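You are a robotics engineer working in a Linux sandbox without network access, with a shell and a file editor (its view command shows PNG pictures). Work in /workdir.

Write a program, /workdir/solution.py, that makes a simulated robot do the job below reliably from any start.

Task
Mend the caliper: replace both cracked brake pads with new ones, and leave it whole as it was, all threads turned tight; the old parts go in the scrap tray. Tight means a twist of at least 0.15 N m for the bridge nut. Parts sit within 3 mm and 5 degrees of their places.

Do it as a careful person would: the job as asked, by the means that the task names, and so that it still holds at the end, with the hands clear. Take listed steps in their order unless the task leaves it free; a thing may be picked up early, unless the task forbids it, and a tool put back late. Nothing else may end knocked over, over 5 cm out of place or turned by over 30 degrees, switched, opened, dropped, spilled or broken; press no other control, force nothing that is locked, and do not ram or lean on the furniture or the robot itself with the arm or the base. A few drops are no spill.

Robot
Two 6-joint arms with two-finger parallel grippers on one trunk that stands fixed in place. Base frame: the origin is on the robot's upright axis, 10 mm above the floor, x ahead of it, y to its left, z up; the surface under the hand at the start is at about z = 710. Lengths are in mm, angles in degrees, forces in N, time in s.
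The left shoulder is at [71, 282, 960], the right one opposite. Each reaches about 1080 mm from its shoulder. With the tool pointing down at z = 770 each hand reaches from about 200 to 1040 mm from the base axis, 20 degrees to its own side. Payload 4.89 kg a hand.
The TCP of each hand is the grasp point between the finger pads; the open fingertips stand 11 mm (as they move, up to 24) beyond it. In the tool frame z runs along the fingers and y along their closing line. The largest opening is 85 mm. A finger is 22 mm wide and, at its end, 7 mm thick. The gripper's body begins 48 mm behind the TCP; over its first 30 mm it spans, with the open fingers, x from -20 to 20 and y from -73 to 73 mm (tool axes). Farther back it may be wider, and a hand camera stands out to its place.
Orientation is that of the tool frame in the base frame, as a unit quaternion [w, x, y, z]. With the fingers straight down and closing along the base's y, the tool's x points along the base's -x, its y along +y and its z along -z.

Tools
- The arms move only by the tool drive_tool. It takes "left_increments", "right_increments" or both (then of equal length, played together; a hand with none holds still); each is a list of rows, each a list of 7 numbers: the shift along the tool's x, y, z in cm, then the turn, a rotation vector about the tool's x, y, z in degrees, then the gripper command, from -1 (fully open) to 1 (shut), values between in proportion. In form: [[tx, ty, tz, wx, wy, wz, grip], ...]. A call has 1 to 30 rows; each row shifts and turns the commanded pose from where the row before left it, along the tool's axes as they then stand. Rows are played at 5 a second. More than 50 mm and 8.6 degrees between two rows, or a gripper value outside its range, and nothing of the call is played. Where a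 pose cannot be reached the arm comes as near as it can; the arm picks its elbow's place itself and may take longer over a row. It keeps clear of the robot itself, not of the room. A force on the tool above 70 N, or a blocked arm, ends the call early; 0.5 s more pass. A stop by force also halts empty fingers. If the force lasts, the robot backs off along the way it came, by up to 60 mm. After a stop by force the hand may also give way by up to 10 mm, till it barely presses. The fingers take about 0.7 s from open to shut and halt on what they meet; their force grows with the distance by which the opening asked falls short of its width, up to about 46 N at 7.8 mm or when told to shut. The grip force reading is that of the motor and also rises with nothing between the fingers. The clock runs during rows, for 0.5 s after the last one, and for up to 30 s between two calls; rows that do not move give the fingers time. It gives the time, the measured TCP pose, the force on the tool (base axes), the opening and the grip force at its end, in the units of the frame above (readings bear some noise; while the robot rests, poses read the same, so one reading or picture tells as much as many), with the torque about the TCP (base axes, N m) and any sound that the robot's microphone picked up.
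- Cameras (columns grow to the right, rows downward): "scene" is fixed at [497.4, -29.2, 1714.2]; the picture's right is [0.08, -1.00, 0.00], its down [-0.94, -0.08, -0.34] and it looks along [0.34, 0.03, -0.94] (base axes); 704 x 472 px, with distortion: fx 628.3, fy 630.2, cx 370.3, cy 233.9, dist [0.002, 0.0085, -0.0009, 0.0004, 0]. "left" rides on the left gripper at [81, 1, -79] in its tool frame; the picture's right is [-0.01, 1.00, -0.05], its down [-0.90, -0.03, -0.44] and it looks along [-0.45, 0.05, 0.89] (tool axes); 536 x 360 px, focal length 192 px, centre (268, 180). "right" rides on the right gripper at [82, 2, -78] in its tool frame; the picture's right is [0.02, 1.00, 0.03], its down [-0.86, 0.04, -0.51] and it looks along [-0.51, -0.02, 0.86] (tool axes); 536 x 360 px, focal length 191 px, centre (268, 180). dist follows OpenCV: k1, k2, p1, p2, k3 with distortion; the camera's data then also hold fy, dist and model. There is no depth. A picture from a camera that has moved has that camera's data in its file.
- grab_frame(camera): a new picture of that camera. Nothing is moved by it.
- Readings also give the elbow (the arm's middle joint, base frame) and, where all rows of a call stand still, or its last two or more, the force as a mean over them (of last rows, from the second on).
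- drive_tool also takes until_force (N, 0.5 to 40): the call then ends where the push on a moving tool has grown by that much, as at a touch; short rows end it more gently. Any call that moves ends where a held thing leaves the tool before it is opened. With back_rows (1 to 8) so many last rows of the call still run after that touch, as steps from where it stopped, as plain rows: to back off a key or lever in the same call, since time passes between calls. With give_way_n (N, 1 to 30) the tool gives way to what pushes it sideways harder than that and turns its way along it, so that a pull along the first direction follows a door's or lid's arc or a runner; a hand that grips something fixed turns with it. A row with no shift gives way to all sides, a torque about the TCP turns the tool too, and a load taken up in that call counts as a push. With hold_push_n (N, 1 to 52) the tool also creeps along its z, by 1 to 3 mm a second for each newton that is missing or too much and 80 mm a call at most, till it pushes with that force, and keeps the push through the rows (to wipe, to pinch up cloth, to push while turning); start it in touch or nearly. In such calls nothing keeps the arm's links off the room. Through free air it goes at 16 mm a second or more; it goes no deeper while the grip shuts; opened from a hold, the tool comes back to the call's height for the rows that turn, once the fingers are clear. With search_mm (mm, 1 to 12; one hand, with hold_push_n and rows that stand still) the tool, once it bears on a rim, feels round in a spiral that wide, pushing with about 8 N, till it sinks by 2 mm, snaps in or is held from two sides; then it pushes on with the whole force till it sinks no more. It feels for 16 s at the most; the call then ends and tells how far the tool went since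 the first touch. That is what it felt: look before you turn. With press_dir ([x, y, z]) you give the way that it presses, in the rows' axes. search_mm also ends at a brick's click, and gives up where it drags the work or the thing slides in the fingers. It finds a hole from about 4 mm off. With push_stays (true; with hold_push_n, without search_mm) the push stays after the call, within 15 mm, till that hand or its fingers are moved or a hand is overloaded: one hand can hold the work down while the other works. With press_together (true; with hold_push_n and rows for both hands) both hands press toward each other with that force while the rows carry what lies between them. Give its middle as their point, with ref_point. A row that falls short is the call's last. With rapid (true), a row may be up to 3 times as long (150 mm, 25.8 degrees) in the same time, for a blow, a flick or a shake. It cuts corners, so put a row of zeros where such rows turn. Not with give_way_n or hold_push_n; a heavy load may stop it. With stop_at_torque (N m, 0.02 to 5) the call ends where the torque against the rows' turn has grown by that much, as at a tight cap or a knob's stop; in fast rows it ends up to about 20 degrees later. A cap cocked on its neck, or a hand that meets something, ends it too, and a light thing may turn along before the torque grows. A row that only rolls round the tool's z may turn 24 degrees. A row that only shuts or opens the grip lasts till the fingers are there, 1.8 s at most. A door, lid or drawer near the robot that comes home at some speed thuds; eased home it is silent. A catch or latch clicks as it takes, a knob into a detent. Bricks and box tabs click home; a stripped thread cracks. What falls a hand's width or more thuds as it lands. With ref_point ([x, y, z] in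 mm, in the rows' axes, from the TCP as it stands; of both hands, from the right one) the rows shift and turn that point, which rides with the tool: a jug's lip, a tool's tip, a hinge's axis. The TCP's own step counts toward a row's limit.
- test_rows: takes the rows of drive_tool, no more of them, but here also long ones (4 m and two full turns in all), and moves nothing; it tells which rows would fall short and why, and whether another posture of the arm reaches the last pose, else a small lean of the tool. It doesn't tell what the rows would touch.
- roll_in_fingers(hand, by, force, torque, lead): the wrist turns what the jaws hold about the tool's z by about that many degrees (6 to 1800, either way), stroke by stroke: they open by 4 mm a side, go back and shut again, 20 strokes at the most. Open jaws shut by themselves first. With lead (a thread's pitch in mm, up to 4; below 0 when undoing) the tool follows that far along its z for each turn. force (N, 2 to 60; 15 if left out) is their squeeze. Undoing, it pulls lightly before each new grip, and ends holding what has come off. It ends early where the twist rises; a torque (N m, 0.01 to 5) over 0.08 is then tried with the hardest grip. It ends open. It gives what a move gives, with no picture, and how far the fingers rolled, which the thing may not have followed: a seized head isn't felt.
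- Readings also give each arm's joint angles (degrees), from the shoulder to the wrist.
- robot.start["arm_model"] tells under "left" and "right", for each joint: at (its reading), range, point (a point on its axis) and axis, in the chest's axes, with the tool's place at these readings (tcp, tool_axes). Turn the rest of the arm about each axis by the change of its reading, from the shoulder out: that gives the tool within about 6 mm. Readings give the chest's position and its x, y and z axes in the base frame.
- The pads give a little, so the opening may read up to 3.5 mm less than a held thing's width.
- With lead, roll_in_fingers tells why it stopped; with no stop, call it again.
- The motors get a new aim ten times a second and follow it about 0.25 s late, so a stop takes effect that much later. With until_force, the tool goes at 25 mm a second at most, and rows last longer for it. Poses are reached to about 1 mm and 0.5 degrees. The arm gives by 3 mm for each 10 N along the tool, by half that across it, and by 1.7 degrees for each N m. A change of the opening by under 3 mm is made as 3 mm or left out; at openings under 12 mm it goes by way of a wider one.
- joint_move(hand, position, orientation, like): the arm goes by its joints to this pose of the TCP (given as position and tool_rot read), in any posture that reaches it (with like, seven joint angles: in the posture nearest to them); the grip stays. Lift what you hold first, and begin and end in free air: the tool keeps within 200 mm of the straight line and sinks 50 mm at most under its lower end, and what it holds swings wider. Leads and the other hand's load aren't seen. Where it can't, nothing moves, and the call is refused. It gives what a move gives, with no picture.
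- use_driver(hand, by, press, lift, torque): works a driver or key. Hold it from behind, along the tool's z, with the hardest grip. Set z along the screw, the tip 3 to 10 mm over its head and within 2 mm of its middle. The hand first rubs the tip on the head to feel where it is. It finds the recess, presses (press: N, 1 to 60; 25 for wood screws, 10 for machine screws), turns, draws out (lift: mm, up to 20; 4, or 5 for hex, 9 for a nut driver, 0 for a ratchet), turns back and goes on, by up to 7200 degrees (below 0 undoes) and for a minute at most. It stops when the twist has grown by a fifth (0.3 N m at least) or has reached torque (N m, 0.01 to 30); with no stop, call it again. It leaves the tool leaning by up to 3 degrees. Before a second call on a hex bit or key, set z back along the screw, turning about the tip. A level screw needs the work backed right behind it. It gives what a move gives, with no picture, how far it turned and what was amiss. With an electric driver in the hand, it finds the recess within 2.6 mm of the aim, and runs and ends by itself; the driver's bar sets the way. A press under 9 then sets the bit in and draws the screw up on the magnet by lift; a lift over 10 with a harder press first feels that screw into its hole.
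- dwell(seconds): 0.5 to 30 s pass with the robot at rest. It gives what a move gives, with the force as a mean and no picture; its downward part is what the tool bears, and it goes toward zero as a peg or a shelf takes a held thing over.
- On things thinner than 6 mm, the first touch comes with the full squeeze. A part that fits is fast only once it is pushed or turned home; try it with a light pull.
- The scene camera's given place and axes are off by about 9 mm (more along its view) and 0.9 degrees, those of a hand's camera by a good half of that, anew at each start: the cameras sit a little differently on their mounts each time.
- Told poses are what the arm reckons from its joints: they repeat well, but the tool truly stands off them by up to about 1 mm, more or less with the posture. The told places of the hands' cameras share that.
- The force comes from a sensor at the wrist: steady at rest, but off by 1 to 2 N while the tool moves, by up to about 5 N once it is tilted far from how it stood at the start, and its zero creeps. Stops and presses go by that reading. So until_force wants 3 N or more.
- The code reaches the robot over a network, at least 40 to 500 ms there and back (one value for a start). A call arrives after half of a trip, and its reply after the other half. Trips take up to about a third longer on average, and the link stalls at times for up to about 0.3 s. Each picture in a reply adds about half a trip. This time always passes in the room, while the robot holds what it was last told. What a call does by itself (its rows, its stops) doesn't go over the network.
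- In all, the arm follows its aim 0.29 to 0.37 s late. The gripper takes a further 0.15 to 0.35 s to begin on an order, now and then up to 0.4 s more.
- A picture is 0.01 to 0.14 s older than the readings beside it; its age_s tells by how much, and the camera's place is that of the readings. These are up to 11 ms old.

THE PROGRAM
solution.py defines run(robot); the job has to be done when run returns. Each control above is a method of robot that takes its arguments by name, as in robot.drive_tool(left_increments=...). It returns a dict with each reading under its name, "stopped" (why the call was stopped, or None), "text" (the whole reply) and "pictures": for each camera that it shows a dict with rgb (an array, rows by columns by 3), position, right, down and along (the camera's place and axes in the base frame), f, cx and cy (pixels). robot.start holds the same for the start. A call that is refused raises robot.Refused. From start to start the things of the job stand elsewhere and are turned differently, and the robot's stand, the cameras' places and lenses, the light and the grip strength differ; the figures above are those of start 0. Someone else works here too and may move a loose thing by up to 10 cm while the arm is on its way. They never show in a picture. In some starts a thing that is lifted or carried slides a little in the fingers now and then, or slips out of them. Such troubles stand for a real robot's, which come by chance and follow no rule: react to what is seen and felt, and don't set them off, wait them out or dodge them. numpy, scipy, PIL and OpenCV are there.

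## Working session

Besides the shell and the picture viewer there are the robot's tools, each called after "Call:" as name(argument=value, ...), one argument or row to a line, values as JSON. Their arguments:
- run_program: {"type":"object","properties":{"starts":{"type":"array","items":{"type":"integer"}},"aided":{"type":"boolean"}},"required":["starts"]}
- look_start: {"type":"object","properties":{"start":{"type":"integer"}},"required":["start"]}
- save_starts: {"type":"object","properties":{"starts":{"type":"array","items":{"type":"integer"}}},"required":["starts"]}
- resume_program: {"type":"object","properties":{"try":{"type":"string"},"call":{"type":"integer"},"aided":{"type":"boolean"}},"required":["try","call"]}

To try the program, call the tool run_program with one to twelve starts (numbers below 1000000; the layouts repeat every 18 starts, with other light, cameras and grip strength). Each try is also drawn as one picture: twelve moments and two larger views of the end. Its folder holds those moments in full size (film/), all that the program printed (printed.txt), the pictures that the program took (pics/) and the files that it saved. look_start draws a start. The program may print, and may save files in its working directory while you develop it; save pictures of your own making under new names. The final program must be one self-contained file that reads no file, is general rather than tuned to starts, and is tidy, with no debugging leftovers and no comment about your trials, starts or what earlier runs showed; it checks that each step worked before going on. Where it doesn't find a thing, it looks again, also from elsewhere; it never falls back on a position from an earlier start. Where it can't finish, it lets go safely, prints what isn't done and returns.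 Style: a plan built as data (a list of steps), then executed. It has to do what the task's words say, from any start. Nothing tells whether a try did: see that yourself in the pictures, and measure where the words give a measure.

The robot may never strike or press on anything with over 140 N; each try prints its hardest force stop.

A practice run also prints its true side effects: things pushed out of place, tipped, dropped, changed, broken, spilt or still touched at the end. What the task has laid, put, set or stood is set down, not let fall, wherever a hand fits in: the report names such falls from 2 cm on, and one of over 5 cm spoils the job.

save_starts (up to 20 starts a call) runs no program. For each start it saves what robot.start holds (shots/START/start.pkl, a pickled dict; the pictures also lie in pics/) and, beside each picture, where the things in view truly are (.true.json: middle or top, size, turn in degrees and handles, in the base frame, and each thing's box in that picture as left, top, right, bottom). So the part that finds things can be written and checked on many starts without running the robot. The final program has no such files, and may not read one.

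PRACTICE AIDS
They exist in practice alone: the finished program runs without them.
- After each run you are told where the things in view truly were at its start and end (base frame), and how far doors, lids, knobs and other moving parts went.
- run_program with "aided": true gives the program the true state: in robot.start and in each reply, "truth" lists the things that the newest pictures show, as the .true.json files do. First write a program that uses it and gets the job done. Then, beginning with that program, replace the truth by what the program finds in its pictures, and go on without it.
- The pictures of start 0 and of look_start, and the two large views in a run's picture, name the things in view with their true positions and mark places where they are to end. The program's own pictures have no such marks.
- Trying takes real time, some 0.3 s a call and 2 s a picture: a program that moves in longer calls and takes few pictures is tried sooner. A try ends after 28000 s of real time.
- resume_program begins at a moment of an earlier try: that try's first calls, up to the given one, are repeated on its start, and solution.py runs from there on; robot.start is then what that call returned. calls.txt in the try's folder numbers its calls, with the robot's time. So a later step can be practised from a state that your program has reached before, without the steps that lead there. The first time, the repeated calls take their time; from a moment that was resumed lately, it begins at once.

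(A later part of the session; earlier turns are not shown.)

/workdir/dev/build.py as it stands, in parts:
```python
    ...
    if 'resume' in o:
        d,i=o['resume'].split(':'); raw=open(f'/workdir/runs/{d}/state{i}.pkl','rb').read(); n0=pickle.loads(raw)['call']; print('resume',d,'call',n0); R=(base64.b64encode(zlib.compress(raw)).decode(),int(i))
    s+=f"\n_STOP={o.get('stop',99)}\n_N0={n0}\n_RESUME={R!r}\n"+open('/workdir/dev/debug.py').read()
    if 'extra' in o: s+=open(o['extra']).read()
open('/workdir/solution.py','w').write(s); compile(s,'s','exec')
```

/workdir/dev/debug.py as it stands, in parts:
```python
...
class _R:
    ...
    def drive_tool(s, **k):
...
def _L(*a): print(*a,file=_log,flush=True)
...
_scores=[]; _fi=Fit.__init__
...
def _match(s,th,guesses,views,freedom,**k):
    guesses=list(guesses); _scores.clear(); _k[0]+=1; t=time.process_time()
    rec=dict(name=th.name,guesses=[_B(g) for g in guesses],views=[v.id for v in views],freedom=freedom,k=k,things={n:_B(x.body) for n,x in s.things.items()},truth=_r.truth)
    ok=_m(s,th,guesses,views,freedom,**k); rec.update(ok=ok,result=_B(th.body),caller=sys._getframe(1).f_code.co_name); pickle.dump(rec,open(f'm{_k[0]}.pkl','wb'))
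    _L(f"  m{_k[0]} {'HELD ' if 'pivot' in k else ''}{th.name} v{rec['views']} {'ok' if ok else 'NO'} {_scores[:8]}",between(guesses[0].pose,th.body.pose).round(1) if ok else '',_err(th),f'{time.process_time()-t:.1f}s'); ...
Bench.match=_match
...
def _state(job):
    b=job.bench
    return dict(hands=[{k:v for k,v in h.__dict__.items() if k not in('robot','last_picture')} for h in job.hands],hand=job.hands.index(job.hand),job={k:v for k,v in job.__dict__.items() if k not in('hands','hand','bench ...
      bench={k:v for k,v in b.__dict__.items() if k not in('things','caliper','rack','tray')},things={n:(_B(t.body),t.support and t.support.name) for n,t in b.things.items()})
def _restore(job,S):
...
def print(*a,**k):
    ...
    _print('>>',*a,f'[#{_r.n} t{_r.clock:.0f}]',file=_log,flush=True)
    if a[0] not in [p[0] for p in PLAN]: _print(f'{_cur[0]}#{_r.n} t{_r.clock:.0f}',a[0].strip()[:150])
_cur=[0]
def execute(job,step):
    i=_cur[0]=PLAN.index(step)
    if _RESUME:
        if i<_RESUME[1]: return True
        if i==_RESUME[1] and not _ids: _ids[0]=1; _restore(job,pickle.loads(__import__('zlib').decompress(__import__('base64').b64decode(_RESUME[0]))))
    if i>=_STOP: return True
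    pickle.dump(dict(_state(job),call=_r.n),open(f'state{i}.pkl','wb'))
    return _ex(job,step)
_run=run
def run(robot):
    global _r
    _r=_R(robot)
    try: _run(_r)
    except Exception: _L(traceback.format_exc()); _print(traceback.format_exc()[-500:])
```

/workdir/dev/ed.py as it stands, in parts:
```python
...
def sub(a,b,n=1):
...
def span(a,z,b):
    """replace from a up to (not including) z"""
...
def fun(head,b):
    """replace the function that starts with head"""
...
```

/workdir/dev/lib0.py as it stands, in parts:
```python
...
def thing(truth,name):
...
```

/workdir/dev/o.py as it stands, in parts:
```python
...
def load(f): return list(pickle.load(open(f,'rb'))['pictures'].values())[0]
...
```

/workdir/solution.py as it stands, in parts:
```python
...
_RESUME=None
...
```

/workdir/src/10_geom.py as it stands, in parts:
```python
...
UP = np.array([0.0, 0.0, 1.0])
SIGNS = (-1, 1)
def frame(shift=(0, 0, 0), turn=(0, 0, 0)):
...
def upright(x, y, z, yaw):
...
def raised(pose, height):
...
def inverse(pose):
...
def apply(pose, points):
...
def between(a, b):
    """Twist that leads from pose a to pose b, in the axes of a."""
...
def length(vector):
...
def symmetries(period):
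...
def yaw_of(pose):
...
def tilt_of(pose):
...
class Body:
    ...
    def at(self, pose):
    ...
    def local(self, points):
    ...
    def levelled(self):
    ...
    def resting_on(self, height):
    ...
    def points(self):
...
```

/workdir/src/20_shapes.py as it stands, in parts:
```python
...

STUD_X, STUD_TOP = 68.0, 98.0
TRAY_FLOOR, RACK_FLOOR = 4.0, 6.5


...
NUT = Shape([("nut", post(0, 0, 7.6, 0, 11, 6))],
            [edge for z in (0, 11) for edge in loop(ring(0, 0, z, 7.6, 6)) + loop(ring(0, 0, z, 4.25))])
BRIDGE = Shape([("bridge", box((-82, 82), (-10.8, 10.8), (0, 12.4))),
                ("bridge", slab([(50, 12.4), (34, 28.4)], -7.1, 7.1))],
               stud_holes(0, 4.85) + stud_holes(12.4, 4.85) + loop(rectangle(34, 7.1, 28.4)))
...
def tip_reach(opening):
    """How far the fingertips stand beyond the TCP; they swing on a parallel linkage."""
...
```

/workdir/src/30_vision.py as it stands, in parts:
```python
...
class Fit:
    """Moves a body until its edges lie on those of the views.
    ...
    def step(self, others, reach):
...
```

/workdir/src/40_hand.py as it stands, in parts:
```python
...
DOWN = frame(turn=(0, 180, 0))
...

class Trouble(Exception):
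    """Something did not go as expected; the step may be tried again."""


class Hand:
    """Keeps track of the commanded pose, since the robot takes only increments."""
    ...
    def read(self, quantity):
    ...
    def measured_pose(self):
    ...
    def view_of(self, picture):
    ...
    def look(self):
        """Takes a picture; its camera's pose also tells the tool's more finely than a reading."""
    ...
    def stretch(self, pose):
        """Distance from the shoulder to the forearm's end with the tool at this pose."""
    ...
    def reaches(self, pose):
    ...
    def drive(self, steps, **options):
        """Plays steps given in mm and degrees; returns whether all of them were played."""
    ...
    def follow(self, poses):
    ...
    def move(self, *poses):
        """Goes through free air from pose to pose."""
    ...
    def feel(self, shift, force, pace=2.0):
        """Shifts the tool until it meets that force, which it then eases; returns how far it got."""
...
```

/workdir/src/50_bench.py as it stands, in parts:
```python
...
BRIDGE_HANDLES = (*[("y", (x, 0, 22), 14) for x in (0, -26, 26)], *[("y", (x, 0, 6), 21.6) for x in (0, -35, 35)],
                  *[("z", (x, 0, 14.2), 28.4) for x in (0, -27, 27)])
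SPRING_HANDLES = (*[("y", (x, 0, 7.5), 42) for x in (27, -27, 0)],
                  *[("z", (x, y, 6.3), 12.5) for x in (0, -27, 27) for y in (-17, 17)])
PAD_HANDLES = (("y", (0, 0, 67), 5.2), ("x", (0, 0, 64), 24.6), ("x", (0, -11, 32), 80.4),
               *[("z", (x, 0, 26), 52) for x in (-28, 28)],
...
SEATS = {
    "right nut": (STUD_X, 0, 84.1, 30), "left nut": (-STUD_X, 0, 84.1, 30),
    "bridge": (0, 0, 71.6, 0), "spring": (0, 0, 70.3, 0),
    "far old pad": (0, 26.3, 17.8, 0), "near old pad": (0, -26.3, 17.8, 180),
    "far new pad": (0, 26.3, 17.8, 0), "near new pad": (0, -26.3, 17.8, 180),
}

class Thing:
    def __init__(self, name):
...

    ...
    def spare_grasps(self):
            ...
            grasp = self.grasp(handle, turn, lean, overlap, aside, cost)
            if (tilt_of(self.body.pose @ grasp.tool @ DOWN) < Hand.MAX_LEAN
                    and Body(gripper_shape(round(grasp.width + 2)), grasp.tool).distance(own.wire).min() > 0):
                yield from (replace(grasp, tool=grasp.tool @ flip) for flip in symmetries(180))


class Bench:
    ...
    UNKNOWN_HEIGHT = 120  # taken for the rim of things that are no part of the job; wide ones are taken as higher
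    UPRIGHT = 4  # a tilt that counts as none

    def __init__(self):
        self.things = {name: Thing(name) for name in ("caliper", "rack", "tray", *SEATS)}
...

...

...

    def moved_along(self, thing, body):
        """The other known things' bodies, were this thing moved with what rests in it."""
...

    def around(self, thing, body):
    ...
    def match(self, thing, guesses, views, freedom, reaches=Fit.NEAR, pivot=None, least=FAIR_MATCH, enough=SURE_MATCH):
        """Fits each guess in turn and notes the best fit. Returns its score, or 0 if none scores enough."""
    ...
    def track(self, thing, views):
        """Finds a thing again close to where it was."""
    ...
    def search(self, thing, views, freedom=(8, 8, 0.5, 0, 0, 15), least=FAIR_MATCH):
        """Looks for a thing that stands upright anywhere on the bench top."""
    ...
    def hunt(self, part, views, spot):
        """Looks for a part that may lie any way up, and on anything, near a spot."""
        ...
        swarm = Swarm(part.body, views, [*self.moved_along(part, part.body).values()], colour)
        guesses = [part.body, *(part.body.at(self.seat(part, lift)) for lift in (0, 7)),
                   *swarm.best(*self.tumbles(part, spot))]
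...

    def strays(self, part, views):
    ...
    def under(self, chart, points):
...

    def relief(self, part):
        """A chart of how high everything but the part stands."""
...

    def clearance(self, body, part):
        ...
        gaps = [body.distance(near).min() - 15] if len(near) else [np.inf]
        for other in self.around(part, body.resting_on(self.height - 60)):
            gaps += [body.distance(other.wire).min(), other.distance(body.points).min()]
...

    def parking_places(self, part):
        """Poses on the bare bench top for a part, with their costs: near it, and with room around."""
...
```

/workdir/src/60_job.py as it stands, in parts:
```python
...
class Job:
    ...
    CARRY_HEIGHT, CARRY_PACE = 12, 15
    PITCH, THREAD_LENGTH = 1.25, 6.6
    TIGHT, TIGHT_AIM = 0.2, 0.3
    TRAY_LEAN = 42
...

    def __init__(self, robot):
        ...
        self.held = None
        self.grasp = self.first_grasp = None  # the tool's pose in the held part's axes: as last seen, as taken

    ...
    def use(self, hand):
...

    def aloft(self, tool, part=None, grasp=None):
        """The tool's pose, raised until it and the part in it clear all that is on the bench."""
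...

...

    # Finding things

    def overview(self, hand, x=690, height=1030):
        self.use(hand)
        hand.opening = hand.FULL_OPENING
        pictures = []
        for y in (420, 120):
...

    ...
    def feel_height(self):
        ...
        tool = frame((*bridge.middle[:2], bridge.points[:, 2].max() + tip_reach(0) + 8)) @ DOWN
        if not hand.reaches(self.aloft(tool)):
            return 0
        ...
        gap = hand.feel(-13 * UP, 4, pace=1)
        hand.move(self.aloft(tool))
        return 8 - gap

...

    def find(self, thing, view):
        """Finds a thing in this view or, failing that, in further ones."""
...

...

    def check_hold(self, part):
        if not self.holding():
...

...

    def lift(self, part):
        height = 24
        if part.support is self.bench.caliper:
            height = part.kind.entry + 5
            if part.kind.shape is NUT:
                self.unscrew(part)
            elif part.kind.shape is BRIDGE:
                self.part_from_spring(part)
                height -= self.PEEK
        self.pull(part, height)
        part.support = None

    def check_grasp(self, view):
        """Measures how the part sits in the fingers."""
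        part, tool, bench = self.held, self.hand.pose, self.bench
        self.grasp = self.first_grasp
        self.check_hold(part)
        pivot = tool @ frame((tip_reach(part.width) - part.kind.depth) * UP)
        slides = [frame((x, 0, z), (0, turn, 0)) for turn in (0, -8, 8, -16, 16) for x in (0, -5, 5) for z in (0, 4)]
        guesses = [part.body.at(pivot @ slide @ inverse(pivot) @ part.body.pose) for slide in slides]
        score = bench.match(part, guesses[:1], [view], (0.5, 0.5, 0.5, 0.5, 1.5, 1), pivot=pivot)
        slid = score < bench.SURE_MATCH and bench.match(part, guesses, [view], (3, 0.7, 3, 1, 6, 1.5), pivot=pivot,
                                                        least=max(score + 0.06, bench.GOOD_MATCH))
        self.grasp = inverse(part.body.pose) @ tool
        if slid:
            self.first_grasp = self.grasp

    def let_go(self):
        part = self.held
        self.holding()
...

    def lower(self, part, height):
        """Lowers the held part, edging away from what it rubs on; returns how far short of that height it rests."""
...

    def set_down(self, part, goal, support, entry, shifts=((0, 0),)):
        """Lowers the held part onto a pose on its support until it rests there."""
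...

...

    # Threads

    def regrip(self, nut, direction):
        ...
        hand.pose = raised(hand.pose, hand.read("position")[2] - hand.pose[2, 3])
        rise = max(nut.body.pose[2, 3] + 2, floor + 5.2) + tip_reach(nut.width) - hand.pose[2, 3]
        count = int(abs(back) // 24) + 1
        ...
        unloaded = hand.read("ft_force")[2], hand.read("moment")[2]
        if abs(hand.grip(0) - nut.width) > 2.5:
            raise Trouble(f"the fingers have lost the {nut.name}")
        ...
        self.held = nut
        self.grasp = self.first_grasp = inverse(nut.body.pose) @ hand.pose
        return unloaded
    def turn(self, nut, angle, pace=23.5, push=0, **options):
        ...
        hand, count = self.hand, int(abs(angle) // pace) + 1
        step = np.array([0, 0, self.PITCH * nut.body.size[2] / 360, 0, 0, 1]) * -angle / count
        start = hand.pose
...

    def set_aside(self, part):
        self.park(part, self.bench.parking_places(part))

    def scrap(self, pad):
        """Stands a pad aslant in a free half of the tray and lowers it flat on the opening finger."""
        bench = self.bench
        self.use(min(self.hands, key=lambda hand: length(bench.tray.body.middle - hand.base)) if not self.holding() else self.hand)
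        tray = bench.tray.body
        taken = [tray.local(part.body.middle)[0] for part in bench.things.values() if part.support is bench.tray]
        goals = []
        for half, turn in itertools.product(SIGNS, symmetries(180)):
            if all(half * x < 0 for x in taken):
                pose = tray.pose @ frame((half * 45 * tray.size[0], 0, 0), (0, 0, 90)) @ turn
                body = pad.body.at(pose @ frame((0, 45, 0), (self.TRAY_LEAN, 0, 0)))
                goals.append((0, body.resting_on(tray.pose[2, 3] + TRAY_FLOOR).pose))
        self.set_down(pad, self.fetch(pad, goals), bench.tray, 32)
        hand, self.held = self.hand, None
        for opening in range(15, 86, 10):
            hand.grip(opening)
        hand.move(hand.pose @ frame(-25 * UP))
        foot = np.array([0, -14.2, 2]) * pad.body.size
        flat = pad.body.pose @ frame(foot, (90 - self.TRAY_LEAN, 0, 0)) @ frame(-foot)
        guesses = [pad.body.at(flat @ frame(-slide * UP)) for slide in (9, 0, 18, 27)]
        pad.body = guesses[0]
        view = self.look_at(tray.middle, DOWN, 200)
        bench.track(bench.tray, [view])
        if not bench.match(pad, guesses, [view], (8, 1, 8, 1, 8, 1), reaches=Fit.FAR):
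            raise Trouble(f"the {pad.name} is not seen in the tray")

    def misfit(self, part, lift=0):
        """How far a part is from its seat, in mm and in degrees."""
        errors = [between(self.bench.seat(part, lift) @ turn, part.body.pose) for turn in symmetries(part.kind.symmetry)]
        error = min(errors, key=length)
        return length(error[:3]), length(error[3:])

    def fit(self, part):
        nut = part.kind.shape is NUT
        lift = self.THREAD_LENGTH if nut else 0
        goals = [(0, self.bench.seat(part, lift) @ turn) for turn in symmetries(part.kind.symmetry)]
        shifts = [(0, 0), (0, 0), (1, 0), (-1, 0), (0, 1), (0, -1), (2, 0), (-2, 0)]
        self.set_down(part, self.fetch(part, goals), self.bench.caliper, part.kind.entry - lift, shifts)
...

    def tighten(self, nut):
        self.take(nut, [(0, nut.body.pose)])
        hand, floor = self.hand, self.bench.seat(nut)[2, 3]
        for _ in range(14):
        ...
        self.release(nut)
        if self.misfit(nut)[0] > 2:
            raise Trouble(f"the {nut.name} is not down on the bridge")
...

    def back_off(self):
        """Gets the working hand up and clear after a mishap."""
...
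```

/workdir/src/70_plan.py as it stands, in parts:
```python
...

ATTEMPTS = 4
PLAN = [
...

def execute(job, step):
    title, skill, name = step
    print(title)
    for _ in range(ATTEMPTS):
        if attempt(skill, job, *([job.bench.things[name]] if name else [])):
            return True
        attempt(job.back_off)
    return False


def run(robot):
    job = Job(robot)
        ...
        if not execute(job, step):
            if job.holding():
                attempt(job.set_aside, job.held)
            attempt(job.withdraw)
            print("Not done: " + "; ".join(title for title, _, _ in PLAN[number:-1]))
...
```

```bash
cd /workdir && cat > /tmp/e4.py <<'EOF'
exec(open('/workdir/dev/ed.py').read())
sub('("x", (0, -11, 32), 80.4)','("x", (0, -11, 40), 80.4)')
sub('for other in self.around(part, body.resting_on(self.height - 60)):','for other in self.around(part, body):')
sub('''    def moved_along(self''','''    def in_seat(self, part):
        """Whether a part is in its place; a nut may still be up on its thread."""
        error = self.misfit(part)
        if part.kind.shape is NUT:
            error[2], error[5] = max(0, abs(error[2]) - THREAD_LENGTH), 0
        return length(error[:3]) < 2.8 and length(error[3:]) < 4

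    def moved_along(self''')
sub('''    def misfit(self, part, lift=0):
        """The twist that leads from a part's seat to where it is."""
        seat = self.seat(part, lift)''','''    def misfit(self, part):
        """The twist that leads from a part's seat to where it is."""
        seat = self.seat(part)''')
sub('STUD_X, STUD_TOP = 68.0, 98.0\n','STUD_X, STUD_TOP = 68.0, 98.0\nPITCH, THREAD_LENGTH = 1.25, 6.6\n')
sub('    PITCH, THREAD_LENGTH = 1.25, 6.6\n','')
sub('self.PITCH','PITCH')
sub('for lift in (0, 7))','for lift in (0, THREAD_LENGTH))')
fun('def parking_places(self, part):','''
    def parking_places(self, part, suits):
        """Poses on the bare bench top for a part, with their costs: near it, and with room around.

        A part that cannot be held upright is put down rolled over as little as may be.
        """
        squares = {}
        spots = self.grid[::5, ::5][self.room[::5, ::5] > 40]
        turns = (0,) if part.kind.symmetry == 60 else (0, -45, 45, 90)
        for spot, turn in itertools.product(spots[length(spots - self.caliper.body.middle) < 420], turns):
            body = part.body.at(upright(*spot, yaw_of(part.body.pose) + turn))
            room = self.under(self.room, body.wire).min()
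            gap = min(room - 10, self.clearance(body, part)) if room > 30 else 0
            if gap > 20:
                way = length((spot - part.body.middle)[:2]) + abs(turn) / 3
                cost = way / 5 + spot[0] / 30 + max(0, 50 - gap) + max(0, 90 - room) / 4
                squares.setdefault((*spot // 60, turn), []).append((cost, body.pose))
        places = sorted((min(square, key=cost_of) for square in squares.values()), key=cost_of)
        places = itertools.islice((place for place in places if suits(place[1])), 15 * len(turns))
        landings = [(1.2 * abs(roll), part.body.at(turn @ frame(turn=(roll, 0, 0))).resting_on(0).pose)
                    for roll in (*range(-150, 151, 30), -15, 15) for turn in symmetries(min(180, part.kind.symmetry))]
        return sorted(((cost + extra, pose @ landing) for cost, pose in places for extra, landing in landings),
                      key=cost_of)
''')
sub('''class Thing:''','''def cost_of(choice):
    return choice[0]


class Thing:''')
# job
sub("self.grasp = self.first_grasp = None  # the tool's pose in the held part's axes: as last seen, as taken","self.grasp = self.first_grasp = None  # as last seen, and as it was taken")
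span('    def aloft(self, tool','    # Finding things','''    def load(self, hand, tool, part=None, grasp=None):
        """Points on the hand, its wrist and the part in it."""
        held = [part.body.at(tool @ inverse(grasp.tool))] if part else []
        return np.vstack([body.wire for body in (*hand.bodies(tool, grasp.width if part else 20), *held)])

    def aloft(self, hand, tool, part=None, grasp=None):
        """The tool's pose, raised until its load clears all that is on the bench."""
        ceiling = (self.bench.height or Bench.MIDDLE[2] + 25) + self.HEADROOM
        return raised(tool, max(0, ceiling - self.load(hand, tool, part, grasp)[:, 2].min()))

    def travel(self, tool):
        hand = self.hand
        hand.move(*[self.aloft(hand, end, self.held, self.grasp) for end in (hand.pose, tool)], tool)

    def rises(self, *tools):
        """How far the tool has to be raised from each pose for its load to clear what is below."""
        relief = ndimage.maximum_filter(self.bench.relief(self.held), 7)
        loads = (self.load(self.hand, tool, self.held, self.grasp) for tool in tools)
        return np.array([np.max(self.bench.under(relief, load) - load[:, 2]) for load in loads])

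    def carry(self, tool):
        """Takes the held part over that pose, slowly and low, so that a slip does little harm."""
        hand = self.hand
        route = [hand.pose, *hand.route(hand.pose, tool, self.CARRY_PACE)]
        levels = np.array([pose[2, 3] for pose in route])
        least = levels + self.rises(*route) + self.CARRY_HEIGHT
        least[0] = max(least[0], levels[0])
        rows = np.arange(len(route))
        heights = np.max(least - self.CARRY_PACE * abs(rows - rows[:, None]), axis=1)
        first, *rest = map(raised, route, heights - levels)
        hand.follow(hand.route(hand.pose, first, self.CARRY_PACE) + rest)

    def look_at(self, point, tool, distance=130, slant=0.15):
        """Takes the camera over a point, with the tool turned as given but leaning out if need be."""
        hand = self.hand
        outward = np.cross(point - hand.base, UP)
        sight = hand.camera[:3, 3] + distance * np.array([-slant, 0, 1])
        for lean in range(0, 50, 3):
            pose = frame(turn=lean * outward / length(outward)) @ tool
            pose[:3, 3] += point - apply(pose, sight)
            pose = self.aloft(hand, raised(pose, max(0, point[2] + 45 - pose[2, 3])), self.held, self.grasp)
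            if hand.stretch(pose) < hand.MAX_STRETCH - 4 and self.bench.is_over_clutter(self.load(hand, pose)):
                break
        excess = hand.roll(pose) - np.clip(hand.roll(pose), -hand.MAX_ROLL, hand.MAX_ROLL)
        self.travel(pose @ upright(0, 0, 0, excess))
        return hand.look()

    def open_wide(self):
        """Has the next move take the fingers out of the camera's way, unless they hold something."""
        if not self.holding():
            self.hand.opening = Hand.FULL_OPENING

''')
sub('''    def relief(self, part):''','''    def is_over_clutter(self, points):
        return self.skyline is None or (points[:, 2] > self.under(self.skyline, points)).all()

    def relief(self, part):''')
sub('        hand.opening = hand.FULL_OPENING\n        pictures = []','        self.open_wide()\n        pictures = []')
sub('if not hand.reaches(self.aloft(tool)):','if not hand.reaches(self.aloft(hand, tool)):')
sub('hand.move(self.aloft(tool))','hand.move(self.aloft(hand, tool))')
span('    def find(self, thing, view):','    def check_hold(self','''    def inspect(self, thing, spot):
        """Looks for a thing near a spot, from three sides."""
        bench = self.bench
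        if not self.holding():
            self.use(min(self.hands, key=lambda hand: length(spot - hand.base) - 60 * (hand is self.hand)))
        self.open_wide()
        heading = self.hand.heading(frame(spot) @ DOWN)
        views = [self.look_at(spot, upright(0, 0, 0, heading + yaw) @ DOWN, 180, 0.5) for yaw in (-120, 0, 120)]
        if thing.name not in SEATS:
            return bench.track(thing, views) or bench.search(thing, views)
        return bench.hunt(thing, views, spot)

    def seek(self, thing):
        """Looks for a thing where it was last, then all over the bench."""
        bench, spot = self.bench, thing.body.middle
        if self.inspect(thing, np.r_[spot[:2], min(spot[2], bench.under(bench.relief(thing), spot) + 10)]):
            return
        hands = [self.hand] if self.holding() else sorted(self.hands, key=lambda hand: hand is not self.hand)
        views = [hand.view_of(picture) for hand in hands for picture in self.overview(hand)]
        if not any(self.inspect(thing, spot) for spot in bench.strays(thing, views)[:4]):
            raise Trouble(f"the {thing.name} is not found")

    def find(self, thing, view):
        """Finds a thing in this view or, failing that, in further ones."""
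        bench = self.bench
        if thing.support:
            self.find(thing.support, view)
        if not (bench.track(thing, [view]) or bench.search(thing, [view], least=0.8)):
            self.seek(thing)

    # Choosing how to grip

    def effort(self, hand, part, pose, grasp, limit=np.inf):
        """How awkward it is to hold a part at this pose in this way; inf if it cannot be done within the limit."""
        tool = pose @ grasp.tool
        cost = tilt_of(tool @ DOWN) / 2
        if cost > limit or not hand.reaches(tool):
            return np.inf
        above = self.aloft(hand, tool, part, grasp)
        cost += max(0, hand.stretch(above) - 770) / 3 + abs(hand.roll(tool)) / 40
        bodies = [*hand.bodies(tool, grasp.opening), hand.bodies(tool, grasp.width)[0]]
        gap = min(body.points[:, 2].min() for body in bodies) - self.bench.height
        if cost > limit or gap < -3 or not hand.reaches(above):
            return np.inf
        gap = min(gap, *(self.bench.clearance(body, part) for body in bodies))
        return cost + max(0, 12 - gap) + 15 * max(0, 1 - gap) if gap > -3 else np.inf

    def best_goal(self, hand, part, grasp, goals, limit=np.inf):
        """The cheapest of the goals (cost, pose), which come sorted, for a part held in this way."""
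        best = np.inf, None
        for cost, pose in goals:
            if cost >= limit:
                break
            cost += self.effort(hand, part, pose, grasp, limit - cost)
            if cost < limit:
                limit, best = cost, (cost, pose)
        return best

    def best_grip(self, part, pose, goals, anyhow=False):
        """The hand and grasp that take a part from this pose to one of the goals, if there are any."""
        limit, best = np.inf, None
        for grasps in (part.usual_grasps, part.spare_grasps):
            picks = [(self.effort(hand, part, pose, grasp) + grasp.cost + 3 * (hand is not self.hand), hand, grasp)
                     for hand, grasp in itertools.product(self.hands, grasps())]
            for cost, hand, grasp in sorted(picks, key=cost_of):
                if cost < limit:
                    cost += self.best_goal(hand, part, grasp, goals, limit - cost)[0]
                if cost < limit:
                    limit, best = cost, (hand, grasp)
            if best or not anyhow or self.bench.in_seat(part):
                break
        return best

    # Taking and putting

    def take(self, part, goals, anyhow=False):
        """Shuts a hand on the part so that it can go to one of the goals."""
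        for _ in range(4):
            grip = self.best_grip(part, part.body.pose, goals, anyhow)
            if not grip:
                raise Trouble(f"the {part.name} is out of reach")
            hand, grasp = grip
            self.use(hand)
            hand.opening = grasp.opening
            expected = part.body.pose
            first = self.look_at(part.body.middle, expected @ grasp.tool)
            self.find(part, first)
            change = between(expected, part.body.pose)
            if length(change[:3]) > 10 or length(change[3:]) > 35 or hand is not self.hand:
                continue
            hand.opening = grasp.opening
            out = way_out(part.body.pose @ grasp.tool)
            self.travel(frame(32 * out) @ part.body.pose @ grasp.tool)
            second = hand.look()
            if self.bench.track(part, [second]) and self.bench.track(part, [first, second]):
                break
            self.seek(part)
        else:
            raise Trouble(f"the {part.name} is not seen from close by")
        hand.move(frame(22 * out) @ part.body.pose @ grasp.tool)
        if hand.feel(-22 * out, 5) < 20.5:
            raise Trouble(f"the fingers meet something beside the {part.name}")
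        if abs(hand.grip(grasp.width - part.kind.squeeze) - grasp.width) > 3:
            raise Trouble(f"the fingers have not caught the {part.name}")
        self.held, self.grasp, self.first_grasp = part, grasp, grasp

    def holding(self):
        """Whether the part is still in the hand; its place is noted as the hand's."""
        if self.held:
            self.held.body = self.held.body.at(self.hand.pose @ inverse(self.grasp.tool))
            if self.hand.read("width") < self.grasp.width - 3.5:
                self.held = None
        return self.held is not None

''')
sub('''class Trouble(Exception):''','''def way_out(tool):
    """The direction nearest to straight up in which the open fingers come off a part."""
    way = UP - tool[2, 1] * tool[:3, 1]
    return way / length(way)


class Trouble(Exception):''')
span('    def lift(self, part):','    def lower(self','''    def lift(self, part):
        if self.bench.in_seat(part) and part.kind.shape is NUT:
            self.unscrew(part)
        elif self.bench.in_seat(part) and part.kind.shape is BRIDGE:
            self.part_from_spring(part)
        self.pull(part, max(0, *self.rises(self.hand.pose)) + 5)
        part.support = None

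    def check_grasp(self, view):
        """Measures how the part sits in the fingers."""
        part, tool, bench = self.held, self.hand.pose, self.bench
        self.grasp = self.first_grasp
        self.check_hold(part)
        pivot = tool @ frame((tip_reach(self.grasp.width) - part.kind.depth) * UP)
        slides = [frame((x, 0, z), (0, turn, 0)) for turn in (0, -8, 8, -16, 16) for x in (0, -5, 5) for z in (0, 4)]
        guesses = [part.body.at(pivot @ slide @ inverse(pivot) @ part.body.pose) for slide in slides]
        score = bench.match(part, guesses[:1], [view], (0.5, 0.5, 0.5, 0.5, 1.5, 1), pivot=pivot)
        slid = score < bench.SURE_MATCH and bench.match(part, guesses, [view], (3, 0.7, 3, 1, 6, 1.5), pivot=pivot,
                                                        least=max(score + 0.06, bench.GOOD_MATCH))
        self.grasp = replace(self.grasp, tool=inverse(part.body.pose) @ tool)
        if slid:
            self.first_grasp = self.grasp

    def let_go(self):
        self.holding()
        self.hand.grip(self.grasp.opening)
        self.held = None

''')
span('    def set_down(self','    # Threads','''    def set_down(self, part, goal, support=None, shifts=((0, 0),)):
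        """Lowers the held part onto a pose on its support until it rests there."""
        hand = self.hand
        anchor = support.body.pose if support else None
        self.carry(goal @ self.grasp.tool)
        for x, y in shifts:
            view, pose = hand.look(), goal
            self.check_grasp(view)
            if support:
                if not self.bench.track(support, [view]):
                    self.find(support, view)
                    raise Trouble(f"the {support.name} was not seen where it had been")
                pose = support.body.pose @ inverse(anchor) @ goal
            tool = pose @ self.grasp.tool @ frame((x, y, 0))
            height = max(0, *self.rises(tool)) + 5
            hand.move(raised(tool, height))
            short = self.lower(part, height)
            if short < self.NEARLY_DOWN:
                part.support = support
                return
            hand.feel((height + 4 - short) * UP, 30, 4)
        raise Trouble(f"the {part.name} does not go down into its place")

    def release(self, part):
        """Lets go of the part, backs off and sees where it lies."""
        self.let_go()
        self.hand.move(frame(35 * way_out(self.hand.pose)) @ self.hand.pose)
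        if tilt_of(part.body.pose) < 10:
            part.body = part.body.levelled()
            self.find(part, self.hand.look())
        else:
            self.seek(part)

    def pick_up(self, part, goals, anyhow):
        """Gets the part into the air; returns the goal to go for."""
        if not self.holding():
            self.take(part, goals, anyhow)
            self.lift(part)
        goal = self.best_goal(self.hand, part, self.grasp, goals)[1]
        if goal is None:
            raise Trouble(f"no place for the {part.name} is within reach")
        return goal

    def park(self, part, suits=lambda pose: True):
        self.set_down(part, self.pick_up(part, self.bench.parking_places(part, suits), anyhow=True))
        self.release(part)

    def fetch(self, part, goals, anyhow=False):
        """Picks the part up, by way of the bench if it has to change hands or to be stood up first."""
        for _ in range(4):
            if (self.best_goal(self.hand, part, self.grasp, goals)[0] < np.inf if self.holding()
                    else self.best_grip(part, part.body.pose, goals, anyhow)):
                return self.pick_up(part, goals, anyhow)
            self.park(part, lambda pose: self.best_grip(part, pose, goals))
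        raise Trouble(f"the {part.name} cannot be gripped as it has to be")

''')
sub('+ tip_reach(nut.width) - hand.pose[2, 3]','+ tip_reach(self.grasp.width) - hand.pose[2, 3]')
sub('if abs(hand.grip(0) - nut.width) > 2.5:','if abs(hand.grip(0) - self.grasp.width) > 2.5:')
sub('self.grasp = self.first_grasp = inverse(nut.body.pose) @ hand.pose','self.grasp = self.first_grasp = replace(self.grasp, tool=inverse(nut.body.pose) @ hand.pose)')
span('    def set_aside(self','    def tighten(self','''    def set_aside(self, part):
        if self.holding() or part.support or tilt_of(part.body.pose) > Bench.UPRIGHT:
            self.park(part)

    def lay_down(self, pad):
        """Lowers a pad that stands aslant in the tray, by the finger that is under it."""
        hand, bench, self.held = self.hand, self.bench, None
        for opening in range(15, 86, 10):
            hand.grip(opening)
        hand.move(hand.pose @ frame(-25 * UP))
        foot = np.array([0, -14.2, 2]) * pad.body.size
        flat = pad.body.pose @ frame(foot, (90 - self.TRAY_LEAN, 0, 0)) @ frame(-foot)
        guesses = [pad.body.at(flat @ frame(-slide * UP)) for slide in (9, 0, 18, 27)]
        pad.body = guesses[0]
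        view = self.look_at(bench.tray.body.middle, DOWN, 200)
        bench.track(bench.tray, [view])
        if not bench.match(pad, guesses, [view], (8, 1, 8, 1, 8, 1), reaches=Fit.FAR):
            raise Trouble(f"the {pad.name} is not seen in the tray")

    def scrap(self, pad):
        """Lays a pad in a free half of the tray: flat if it can be held so, else from a slant."""
        bench, tray = self.bench, self.bench.tray.body
        if pad.support is bench.tray and not self.holding() and tray.local(pad.body.middle)[2] < 30:
            return
        taken = [tray.local(part.body.middle)[0] for part in bench.things.values()
                 if part.support is bench.tray and part is not pad]
        goals = []
        for half, turn in itertools.product([-np.sign(taken[0])] if taken else SIGNS, symmetries(180)):
            pose = tray.pose @ frame((half * 45 * tray.size[0], 0, 0), (0, 0, 90)) @ turn
            for foot, roll in ((45, self.TRAY_LEAN), (37, 90), (-37, -90)):
                body = pad.body.at(pose @ frame((0, foot, 0), (roll, 0, 0)))
                goals.append((0, body.resting_on(tray.pose[2, 3] + TRAY_FLOOR).pose))
        self.set_down(pad, self.fetch(pad, goals, anyhow=True), bench.tray)
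        if abs(self.grasp.tool[1, 1]) > 0.9:
            self.lay_down(pad)
        else:
            self.release(pad)
        if pad.support is not bench.tray:
            raise Trouble(f"the {pad.name} is not in the tray")

    def fit(self, part):
        bench = self.bench
        if self.holding() or not bench.in_seat(part):
            seat = bench.seat(part, THREAD_LENGTH if part.kind.shape is NUT else 0)
            goals = [(0, seat @ turn) for turn in symmetries(part.kind.symmetry)]
            shifts = [(0, 0), (0, 0), (1, 0), (-1, 0), (0, 1), (0, -1), (2, 0), (-2, 0)]
            self.set_down(part, self.fetch(part, goals), bench.caliper, shifts)
            self.release(part)
        if not bench.in_seat(part):
            raise Trouble(f"the {part.name} does not sit in its place")

''')
sub('''    def tighten(self, nut):
''','''    def tighten(self, nut):
        self.fit(nut)
''')
sub('if self.misfit(nut)[0] > 2:','if length(self.bench.misfit(nut)[:3]) > 2.5:')
fun('def back_off(self):','''
    def recover(self, part=None):
        """Gets the working hand up and clear after a mishap, and sees where the part is now."""
        hand = self.hand
        if not self.holding():
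            hand.grip(max(hand.opening, hand.read("width") + 8))
        hand.feel(25 * (UP if self.held else way_out(hand.pose)), 30, 5)
        hand.move(self.aloft(hand, hand.pose, self.held, self.grasp))
        if part and not self.holding():
            self.seek(part)

    def unload(self):
        """Lowers the held part onto whatever is below and lets go of it."""
        self.hand.feel(-250 * UP, 5)
        self.let_go()
''')
span('def execute(job','def run(robot)','''def execute(job, step):
    title, skill, name = step
    parts = [job.bench.things[name]] if name else []
    print(title)
    return attempt(skill, job, *parts) or any(
        attempt(job.recover, *parts) and attempt(skill, job, *parts) for _ in range(RETRIES))


''')
sub('ATTEMPTS = 4','RETRIES = 6')
sub('''            if job.holding():
                attempt(job.set_aside, job.held)
''','''            if job.holding() and not attempt(job.park, job.held) and job.holding():
                attempt(job.unload)
            attempt(job.recover)
''')
EOF
python /tmp/e4.py; grep -n "\.width\|entry\|self.grasp\b" src/60_job.py | grep -v "grasp.width\|grasp.tool" | cut -c1-140
cat >> dev/st.py <<'EOF'
_JOB=JOB
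def JOB(x,i):
    job=_JOB(x,i); b=job.bench
    if b.skyline is None and b.room is not None: b.skyline=b.height+ndimage.maximum_filter(getattr(b,'unknown',b.room*0)*120.,7)
    return job
def plan(job,p,goals=None):
    b=job.bench; t=time.time(); goals=goals or b.parking_places(p,lambda pose:True); r=job.best_grip(p,p.body.pose,goals,True)
    if not r: return 'none %.0fs'%(time.time()-t)
    h,g=r; c,goal=job.best_goal(h,p,g,goals); T=p.body.pose@g.tool
    gap=min([b.clearance(x,p) for x in h.bodies(T,g.width)+h.bodies(T,g.opening)]+[h.bodies(T,g.width)[0].points[:,2].min()-b.height])
    return f"{h.name} w{g.width:.0f} cost{g.cost:.0f} gap {gap:.1f} pick lean {tilt_of(T@DOWN):.0f} put lean {tilt_of(goal@g.tool@DOWN):.0f} roll {tilt_of(goal):.0f} turn {h.roll(goal@g.tool)-h.roll(T):.0f} way {length((goal-p.body.pose)[:2,3]):.0f} {time.time()-t:.0f}s"
EOF
cat > dev/t2.py <<'EOF'
exec(open('/workdir/dev/st.py').read())
job=JOB('027/3',3); b=job.bench
p=b.things['bridge']; b0=p.body; print('seat',plan(job,p))
p.body=p.body.at(upright(707,132,805,-90)@frame(turn=(-57,0,0))@frame(-BRIDGE.middle*p.body.size)); print('57',plan(job,p)); p.body=b0
for n,rolls in (('left nut',(90,)),('bridge',(90,180)),('spring',(90,180)),('far new pad',(90,-90))):
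    p=b.things[n]; b0=p.body
    for r in rolls:
        p.body=b0.at(upright(780,380,0,20)@frame(turn=(r,0,0))).resting_on(b.height); print(n,r,plan(job,p),flush=True)
    p.body=b0
EOF
python dev/t2.py
```

```text
20:        self.grasp = self.first_grasp = None  # as last seen, and as it was taken
44:        hand.move(*[self.aloft(hand, end, self.held, self.grasp) for end in (hand.pose, tool)], tool)
49:        loads = (self.load(self.hand, tool, self.held, self.grasp) for tool in tools)
72:            pose = self.aloft(hand, raised(pose, max(0, point[2] + 45 - pose[2, 3])), self.held, self.grasp)
297:        self.held, self.grasp, self.first_grasp = part, grasp, grasp
346:        self.grasp = self.first_grasp
354:        self.grasp = replace(self.grasp, tool=inverse(part.body.pose) @ tool)
356:            self.first_grasp = self.grasp
360:        self.hand.grip(self.grasp.opening)
413:        goal = self.best_goal(self.hand, part, self.grasp, goals)[1]
425:            if (self.best_goal(self.hand, part, self.grasp, goals)[0] < np.inf if self.holding()
448:        self.grasp = self.first_grasp = replace(self.grasp, tool=inverse(nut.body.pose) @ hand.pose)
565:        hand.move(self.aloft(hand, hand.pose, self.held, self.grasp))
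seat left w13 cost0 gap 1.4 pick lean 0 put lean 0 roll 0 turn -3 way 152 2s
57 left w27 cost4 gap 6.1 pick lean 33 put lean 0 roll 90 turn -6 way 144 13s
left nut 90 left w14 cost11 gap 1.4 pick lean 30 put lean 0 roll 60 turn 50 way 0 4s
bridge 90 left w27 cost4 gap 7.2 pick lean 0 put lean 30 roll 60 turn -93 way 0 5s
bridge 180 left w20 cost0 gap 14.1 pick lean 0 put lean 30 roll 150 turn -87 way 0 4s
spring 90 left w12 cost0 gap 28.6 pick lean 0 put lean 30 roll 60 turn -92 way 0 3s
spring 180 none 6s
far new pad 90 left w23 cost4 gap 3.1 pick lean 45 put lean 45 roll 0 turn -30 way 28 4s
far new pad -90 left w76 cost4 gap 2.6 pick lean 45 put lean 45 roll 0 turn -182 way 45 3s
```

```bash
cd /workdir && cat > /tmp/e5.py <<'EOF'
exec(open('/workdir/dev/ed.py').read())
span('        landings = [(1.2','        return sorted(((cost + extra','''        landings = [(cost, part.body.at(turn @ frame(turn=(roll, 0, 0))).resting_on(0).pose)
                    for angle, cost in self.ROLL_COSTS.items() for roll in {angle, -angle}
                    for turn in symmetries(min(180, part.kind.symmetry))]
''')
sub('''    UPRIGHT = 4  # a tilt that counts as none
''','''    UPRIGHT = 4  # a tilt that counts as none
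    ROLL_COSTS = {0: 0, 15: 22, 30: 48, 60: 220, 90: 200, 120: 225, 150: 320}  # up to 30, a part rights itself
''')
sub('''SPRING_HANDLES = (*[("y", (x, 0, 7.5), 42) for x in (27, -27, 0)],''','''SPRING_HANDLES = (*[("y", (x, 0, 7.5), 42) for x in (27, -27, 0)], *[("x", (0, y, 5), 84) for y in (-18, 18)],''')
sub('''            if (tilt_of(self.body.pose @ grasp.tool @ DOWN) < Hand.MAX_LEAN
''','''            if (tilt_of(self.body.pose @ grasp.tool @ DOWN) < Hand.MAX_LEAN and grasp.opening > grasp.width + 2
''')
EOF
python /tmp/e5.py; python dev/t2.py
python - <<'EOF'
s=open('/workdir/dev/debug.py').read()
s=s.replace("{'HELD ' if 'pivot' in k else ''}{th.name}","{rec['caller'].replace('<genexpr>','')} {th.name}").replace("{_scores[:8]}","{_scores[:16]}")
s=s.replace("if k not in('hands','hand','bench','held')","if k not in('hands','hand','bench','held','grasp','first_grasp')")
s=s.replace("rec=dict(name=th.name,","rec=dict(name=th.name,spot=sys._getframe(1).f_locals.get('spot'),")
s=s.replace("if a[0] not in [p[0] for p in PLAN]: _print(f'{_cur[0]}#{_r.n} t{_r.clock:.0f}',a[0].strip()[:150])","if a[0] not in [p[0] for p in PLAN]: _print(f'{_cur[0]}#{_r.n}','SLIP' if 'left the tool' in a[0] else a[0].strip()[:30 if 'Not done' in a[0] else 110])")
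s=s.replace("_print(traceback.format_exc()[-500:])","_print(traceback.format_exc()[-120:])")
open('/workdir/dev/debug.py','w').write(s)
EOF
python dev/build.py dbg
```

```text
seat left w13 cost0 gap 1.4 pick lean 0 put lean 0 roll 0 turn -3 way 152 2s
57 left w27 cost4 gap 6.1 pick lean 33 put lean 0 roll 90 turn -6 way 144 7s
left nut 90 left w14 cost11 gap 0.9 pick lean 45 put lean 15 roll 30 turn 111 way 0 3s
bridge 90 left w27 cost4 gap 7.2 pick lean 0 put lean 0 roll 90 turn -91 way 0 3s
bridge 180 left w20 cost0 gap 14.1 pick lean 0 put lean 30 roll 150 turn -87 way 0 4s
spring 90 left w79 cost0 gap 23.4 pick lean 45 put lean 30 roll 15 turn 131 way 28 4s
spring 180 left w79 cost11 gap -0.7 pick lean 15 put lean 45 roll 120 turn 132 way 28 3s
far new pad 90 left w23 cost4 gap 3.1 pick lean 45 put lean 45 roll 0 turn -30 way 28 3s
far new pad -90 left w76 cost4 gap 2.6 pick lean 45 put lean 45 roll 0 turn -182 way 45 3s
```

Call:
run_program(
  starts=[3,6],
  aided=true,
)

```text
start 3: the program ran to its end; ended at 978 s after 447 calls; force stops 0; side effects: none; picture: runs/028_start3/film.png
truly, at the start (base frame, mm): new brake pad middle [633.0, 389.0, 754.0], turned -52.0 degrees; new brake pad middle [567.0, 472.0, 754.0], turned -52.0 degrees; pad spring middle [688.0, 133.0, 785.0], turned -91.0 degrees; caliper bridge middle [688.0, 133.0, 794.0], turned -91.0 degrees; bridge nut middle [689.0, 197.0, 797.0], turned -91.0 degrees; bridge nut middle [687.0, 68.0, 797.0], turned -91.0 degrees; cracked brake pad middle [707.0, 132.0, 765.0], turned -91.0 degrees; cracked brake pad middle [669.0, 133.0, 765.0], turned 89.0 degrees; scrap tray top [690.0, -175.0, 717.0], turned -70.0 degrees; pad rack middle [600.0, 430.0, 725.0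], turned -52.0 degrees; brake caliper middle [688.0, 133.0, 760.0], turned -91.0 degrees; scrap tray middle [690.0, -175.0, 731.0], turned -70.0 degrees; socket wrench middle [855.0, -133.0, 774.0], turned -45.0 degrees
truly, at the end (base frame, mm): new brake pad middle [707.0, 133.0, 765.0], turned -91.0 degrees; new brake pad middle [668.0, 134.0, 765.0], turned 90.0 degrees; pad spring middle [688.0, 132.0, 785.0], turned -91.0 degrees; caliper bridge middle [688.0, 133.0, 794.0], turned -91.0 degrees; bridge nut middle [689.0, 197.0, 797.0], turned -105.0 degrees; bridge nut middle [687.0, 69.0, 797.0], turned -45.0 degrees; cracked brake pad middle [710.0, -225.0, 725.0], turned -160.0 degrees; cracked brake pad middle [678.0, -142.0, 725.0], turned -159.0 degrees; scrap tray top [689.0, -171.0, 717.0], turned -70.0 degrees; pad rack middle [600.0, 430.0, 725.0], turned -52.0 degrees
15#447 The caliper is mended.

start 6: the program ran to its end; ended at 990 s after 449 calls; force stops 0; side effects: none; picture: runs/028_start6/film.png
truly, at the start (base frame, mm): new brake pad middle [551.0, 383.0, 763.0], turned -110.0 degrees; new brake pad middle [587.0, 484.0, 763.0], turned -110.0 degrees; pad spring middle [671.0, 197.0, 795.0], turned -71.0 degrees; caliper bridge middle [671.0, 197.0, 804.0], turned -71.0 degrees; bridge nut middle [650.0, 259.0, 807.0], turned -71.0 degrees; bridge nut middle [691.0, 135.0, 807.0], turned -71.0 degrees; cracked brake pad middle [689.0, 203.0, 775.0], turned -71.0 degrees; cracked brake pad middle [652.0, 191.0, 775.0], turned 109.0 degrees; scrap tray top [666.0, -142.0, 726.0], turned -80.0 degrees; pad rack middle [569.0, 433.0, 733.0], turned -110.0 degrees; scrap tray middle [666.0, -142.0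, 740.0], turned -80.0 degrees; socket wrench middle [811.0, -64.0, 783.0], turned -111.0 degrees; brake caliper middle [671.0, 197.0, 769.0], turned -71.0 degrees; wrench stand middle [811.0, -64.0, 734.0], turned -111.0 degrees
truly, at the end (base frame, mm): new brake pad middle [689.0, 204.0, 775.0], turned -72.0 degrees; new brake pad middle [653.0, 190.0, 775.0], turned 108.0 degrees; pad spring middle [671.0, 197.0, 795.0], turned -71.0 degrees; caliper bridge middle [671.0, 196.0, 804.0], turned -71.0 degrees; bridge nut middle [650.0, 259.0, 807.0], turned 42.0 degrees; bridge nut middle [692.0, 135.0, 807.0], turned -16.0 degrees; cracked brake pad middle [678.0, -192.0, 734.0], turned -170.0 degrees; cracked brake pad middle [661.0, -110.0, 734.0], turned -169.0 degrees; scrap tray top [665.0, -138.0, 726.0], turned -80.0 degrees; pad rack middle [569.0, 433.0, 733.0], turned -110.0 degrees
9#284 SLIP
15#449 The caliper is mended.
```

```bash
cd /workdir && cat > /tmp/e6.py <<'EOF'
exec(open('/workdir/dev/ed.py').read())
sub('*[("z", (x, 0, 14.2), 28.4) for x in (0, -27, 27)])','*[("z", (x, y, 14.2), 28.4) for x in (0, -27, 27) for y in (-6, 6)])')
sub('30: 48, 60: 220, 90: 200, 120: 225, 150: 320}  # up to 30,','30: 48, 38: 70, 60: 220, 90: 200, 120: 225, 150: 320}  # up to 38,')
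s=open('/workdir/dev/debug.py').read()
s=s.replace("_cur=[0]\n","""_cur=[0]
_rec=Job.recover
def _recover(job,*a):
    if not job.holding(): pickle.dump(dict(_state(job),call=_r.n,step=_cur[0]),open(f'stateR{_r.n}.pkl','wb'))
    return _rec(job,*a)
Job.recover=_recover
_bg=Job.best_grip
def _best_grip(job,part,pose,goals,*a):
    r=_bg(job,part,pose,goals,*a)
    if sys._getframe(1).f_code.co_name=='take' and r and (r[1].cost or tilt_of(pose@r[1].tool@DOWN)>1 or tilt_of(pose)>1): _L(f"  grip {r[0].name} w{r[1].width:.0f} c{r[1].cost:.0f} lean {tilt_of(pose@r[1].tool@DOWN):.0f} effort {job.effort(r[0],part,pose,r[1]):.0f} roll {tilt_of(pose):.0f}->{tilt_of(job.best_goal(r[0],part,r[1],goals)[1]):.0f}")
    return r
Job.best_grip=_best_grip
""")
s=s.replace("""_ids[0]=1; _restore(job,pickle.loads(__import__('zlib').decompress(__import__('base64').b64decode(_RESUME[0]))))
""","""
            _ids[0]=1; S=pickle.loads(__import__('zlib').decompress(__import__('base64').b64decode(_RESUME[0]))); _restore(job,S)
            if 'step' in S: attempt(job.recover,job.bench.things[step[2]])
""")
open('/workdir/dev/debug.py','w').write(s)
s=open('/workdir/dev/build.py').read()
s=s.replace(".decode(),int(i))",".decode(),pickle.loads(raw)['step'] if i[0]=='R' else int(i))").replace("""    if 'extra' in o:""","""    s+=f"\\n_OPT={o!r}\\n"\n    if 'extra' in o:""")
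open('/workdir/dev/build.py','w').write(s)
EOF
python /tmp/e6.py; cat > dev/drop.py <<'EOF'
# development only: drops parts in mid-carry to exercise the recovery
_carry=Job.carry; _dropped=set(); _rng=[]
def _dcarry(job,tool):
    hand,part=job.hand,job.held
    if not _rng: _rng.append(np.random.default_rng(int(abs(job.bench.caliper.body.pose[0,3])*1000)))
    rng=_rng[0]; first=_cur[0] not in _dropped; _dropped.add(_cur[0])
    if not first or rng.random()>float(_OPT.get('p',.4)) or _cur[0]<int(_OPT.get('from',0)): return _carry(job,tool)
    def follow(poses):
        del hand.follow
        k=int(rng.integers(0,max(1,len(poses)-2))); steps=[*map(between,[hand.pose,*poses],poses)]; shut=hand.opening
        if k>25: hand.drive(steps[:k-10]); steps=steps[k-10:]; k=10
        steps=steps[:k+3]; g=lambda o:1-2*min(o/85,1)
        hand.reply=_r.drive_tool(**{hand.name+'_increments':[[*map(float,s[:3]/10),*map(float,s[3:]),float(g(shut if i<k else job.grasp.width+8))] for i,s in enumerate(steps)]})
        hand.pose=functools.reduce(nudged,steps,hand.pose) if not hand.reply['stopped'] else hand.measured_pose(); hand.opening=job.grasp.width+8
        job.holding(); job.held=None; raise Trouble(f'DROP {part.name} {k}/{len(poses)}')
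    hand.follow=follow
    return _carry(job,tool)
Job.carry=_dcarry
EOF
python dev/t2.py | grep -E "bridge|57"; python dev/build.py dbg extra=dev/drop.py p=0.45
```

```text
57 right w27 cost7 gap 7.2 pick lean 33 put lean 52 roll 38 turn 10 way 171 29s
bridge 90 left w27 cost4 gap 12.8 pick lean 0 put lean 52 roll 38 turn -21 way 45 8s
bridge 180 left w20 cost0 gap 14.1 pick lean 0 put lean 30 roll 150 turn -87 way 0 4s
```

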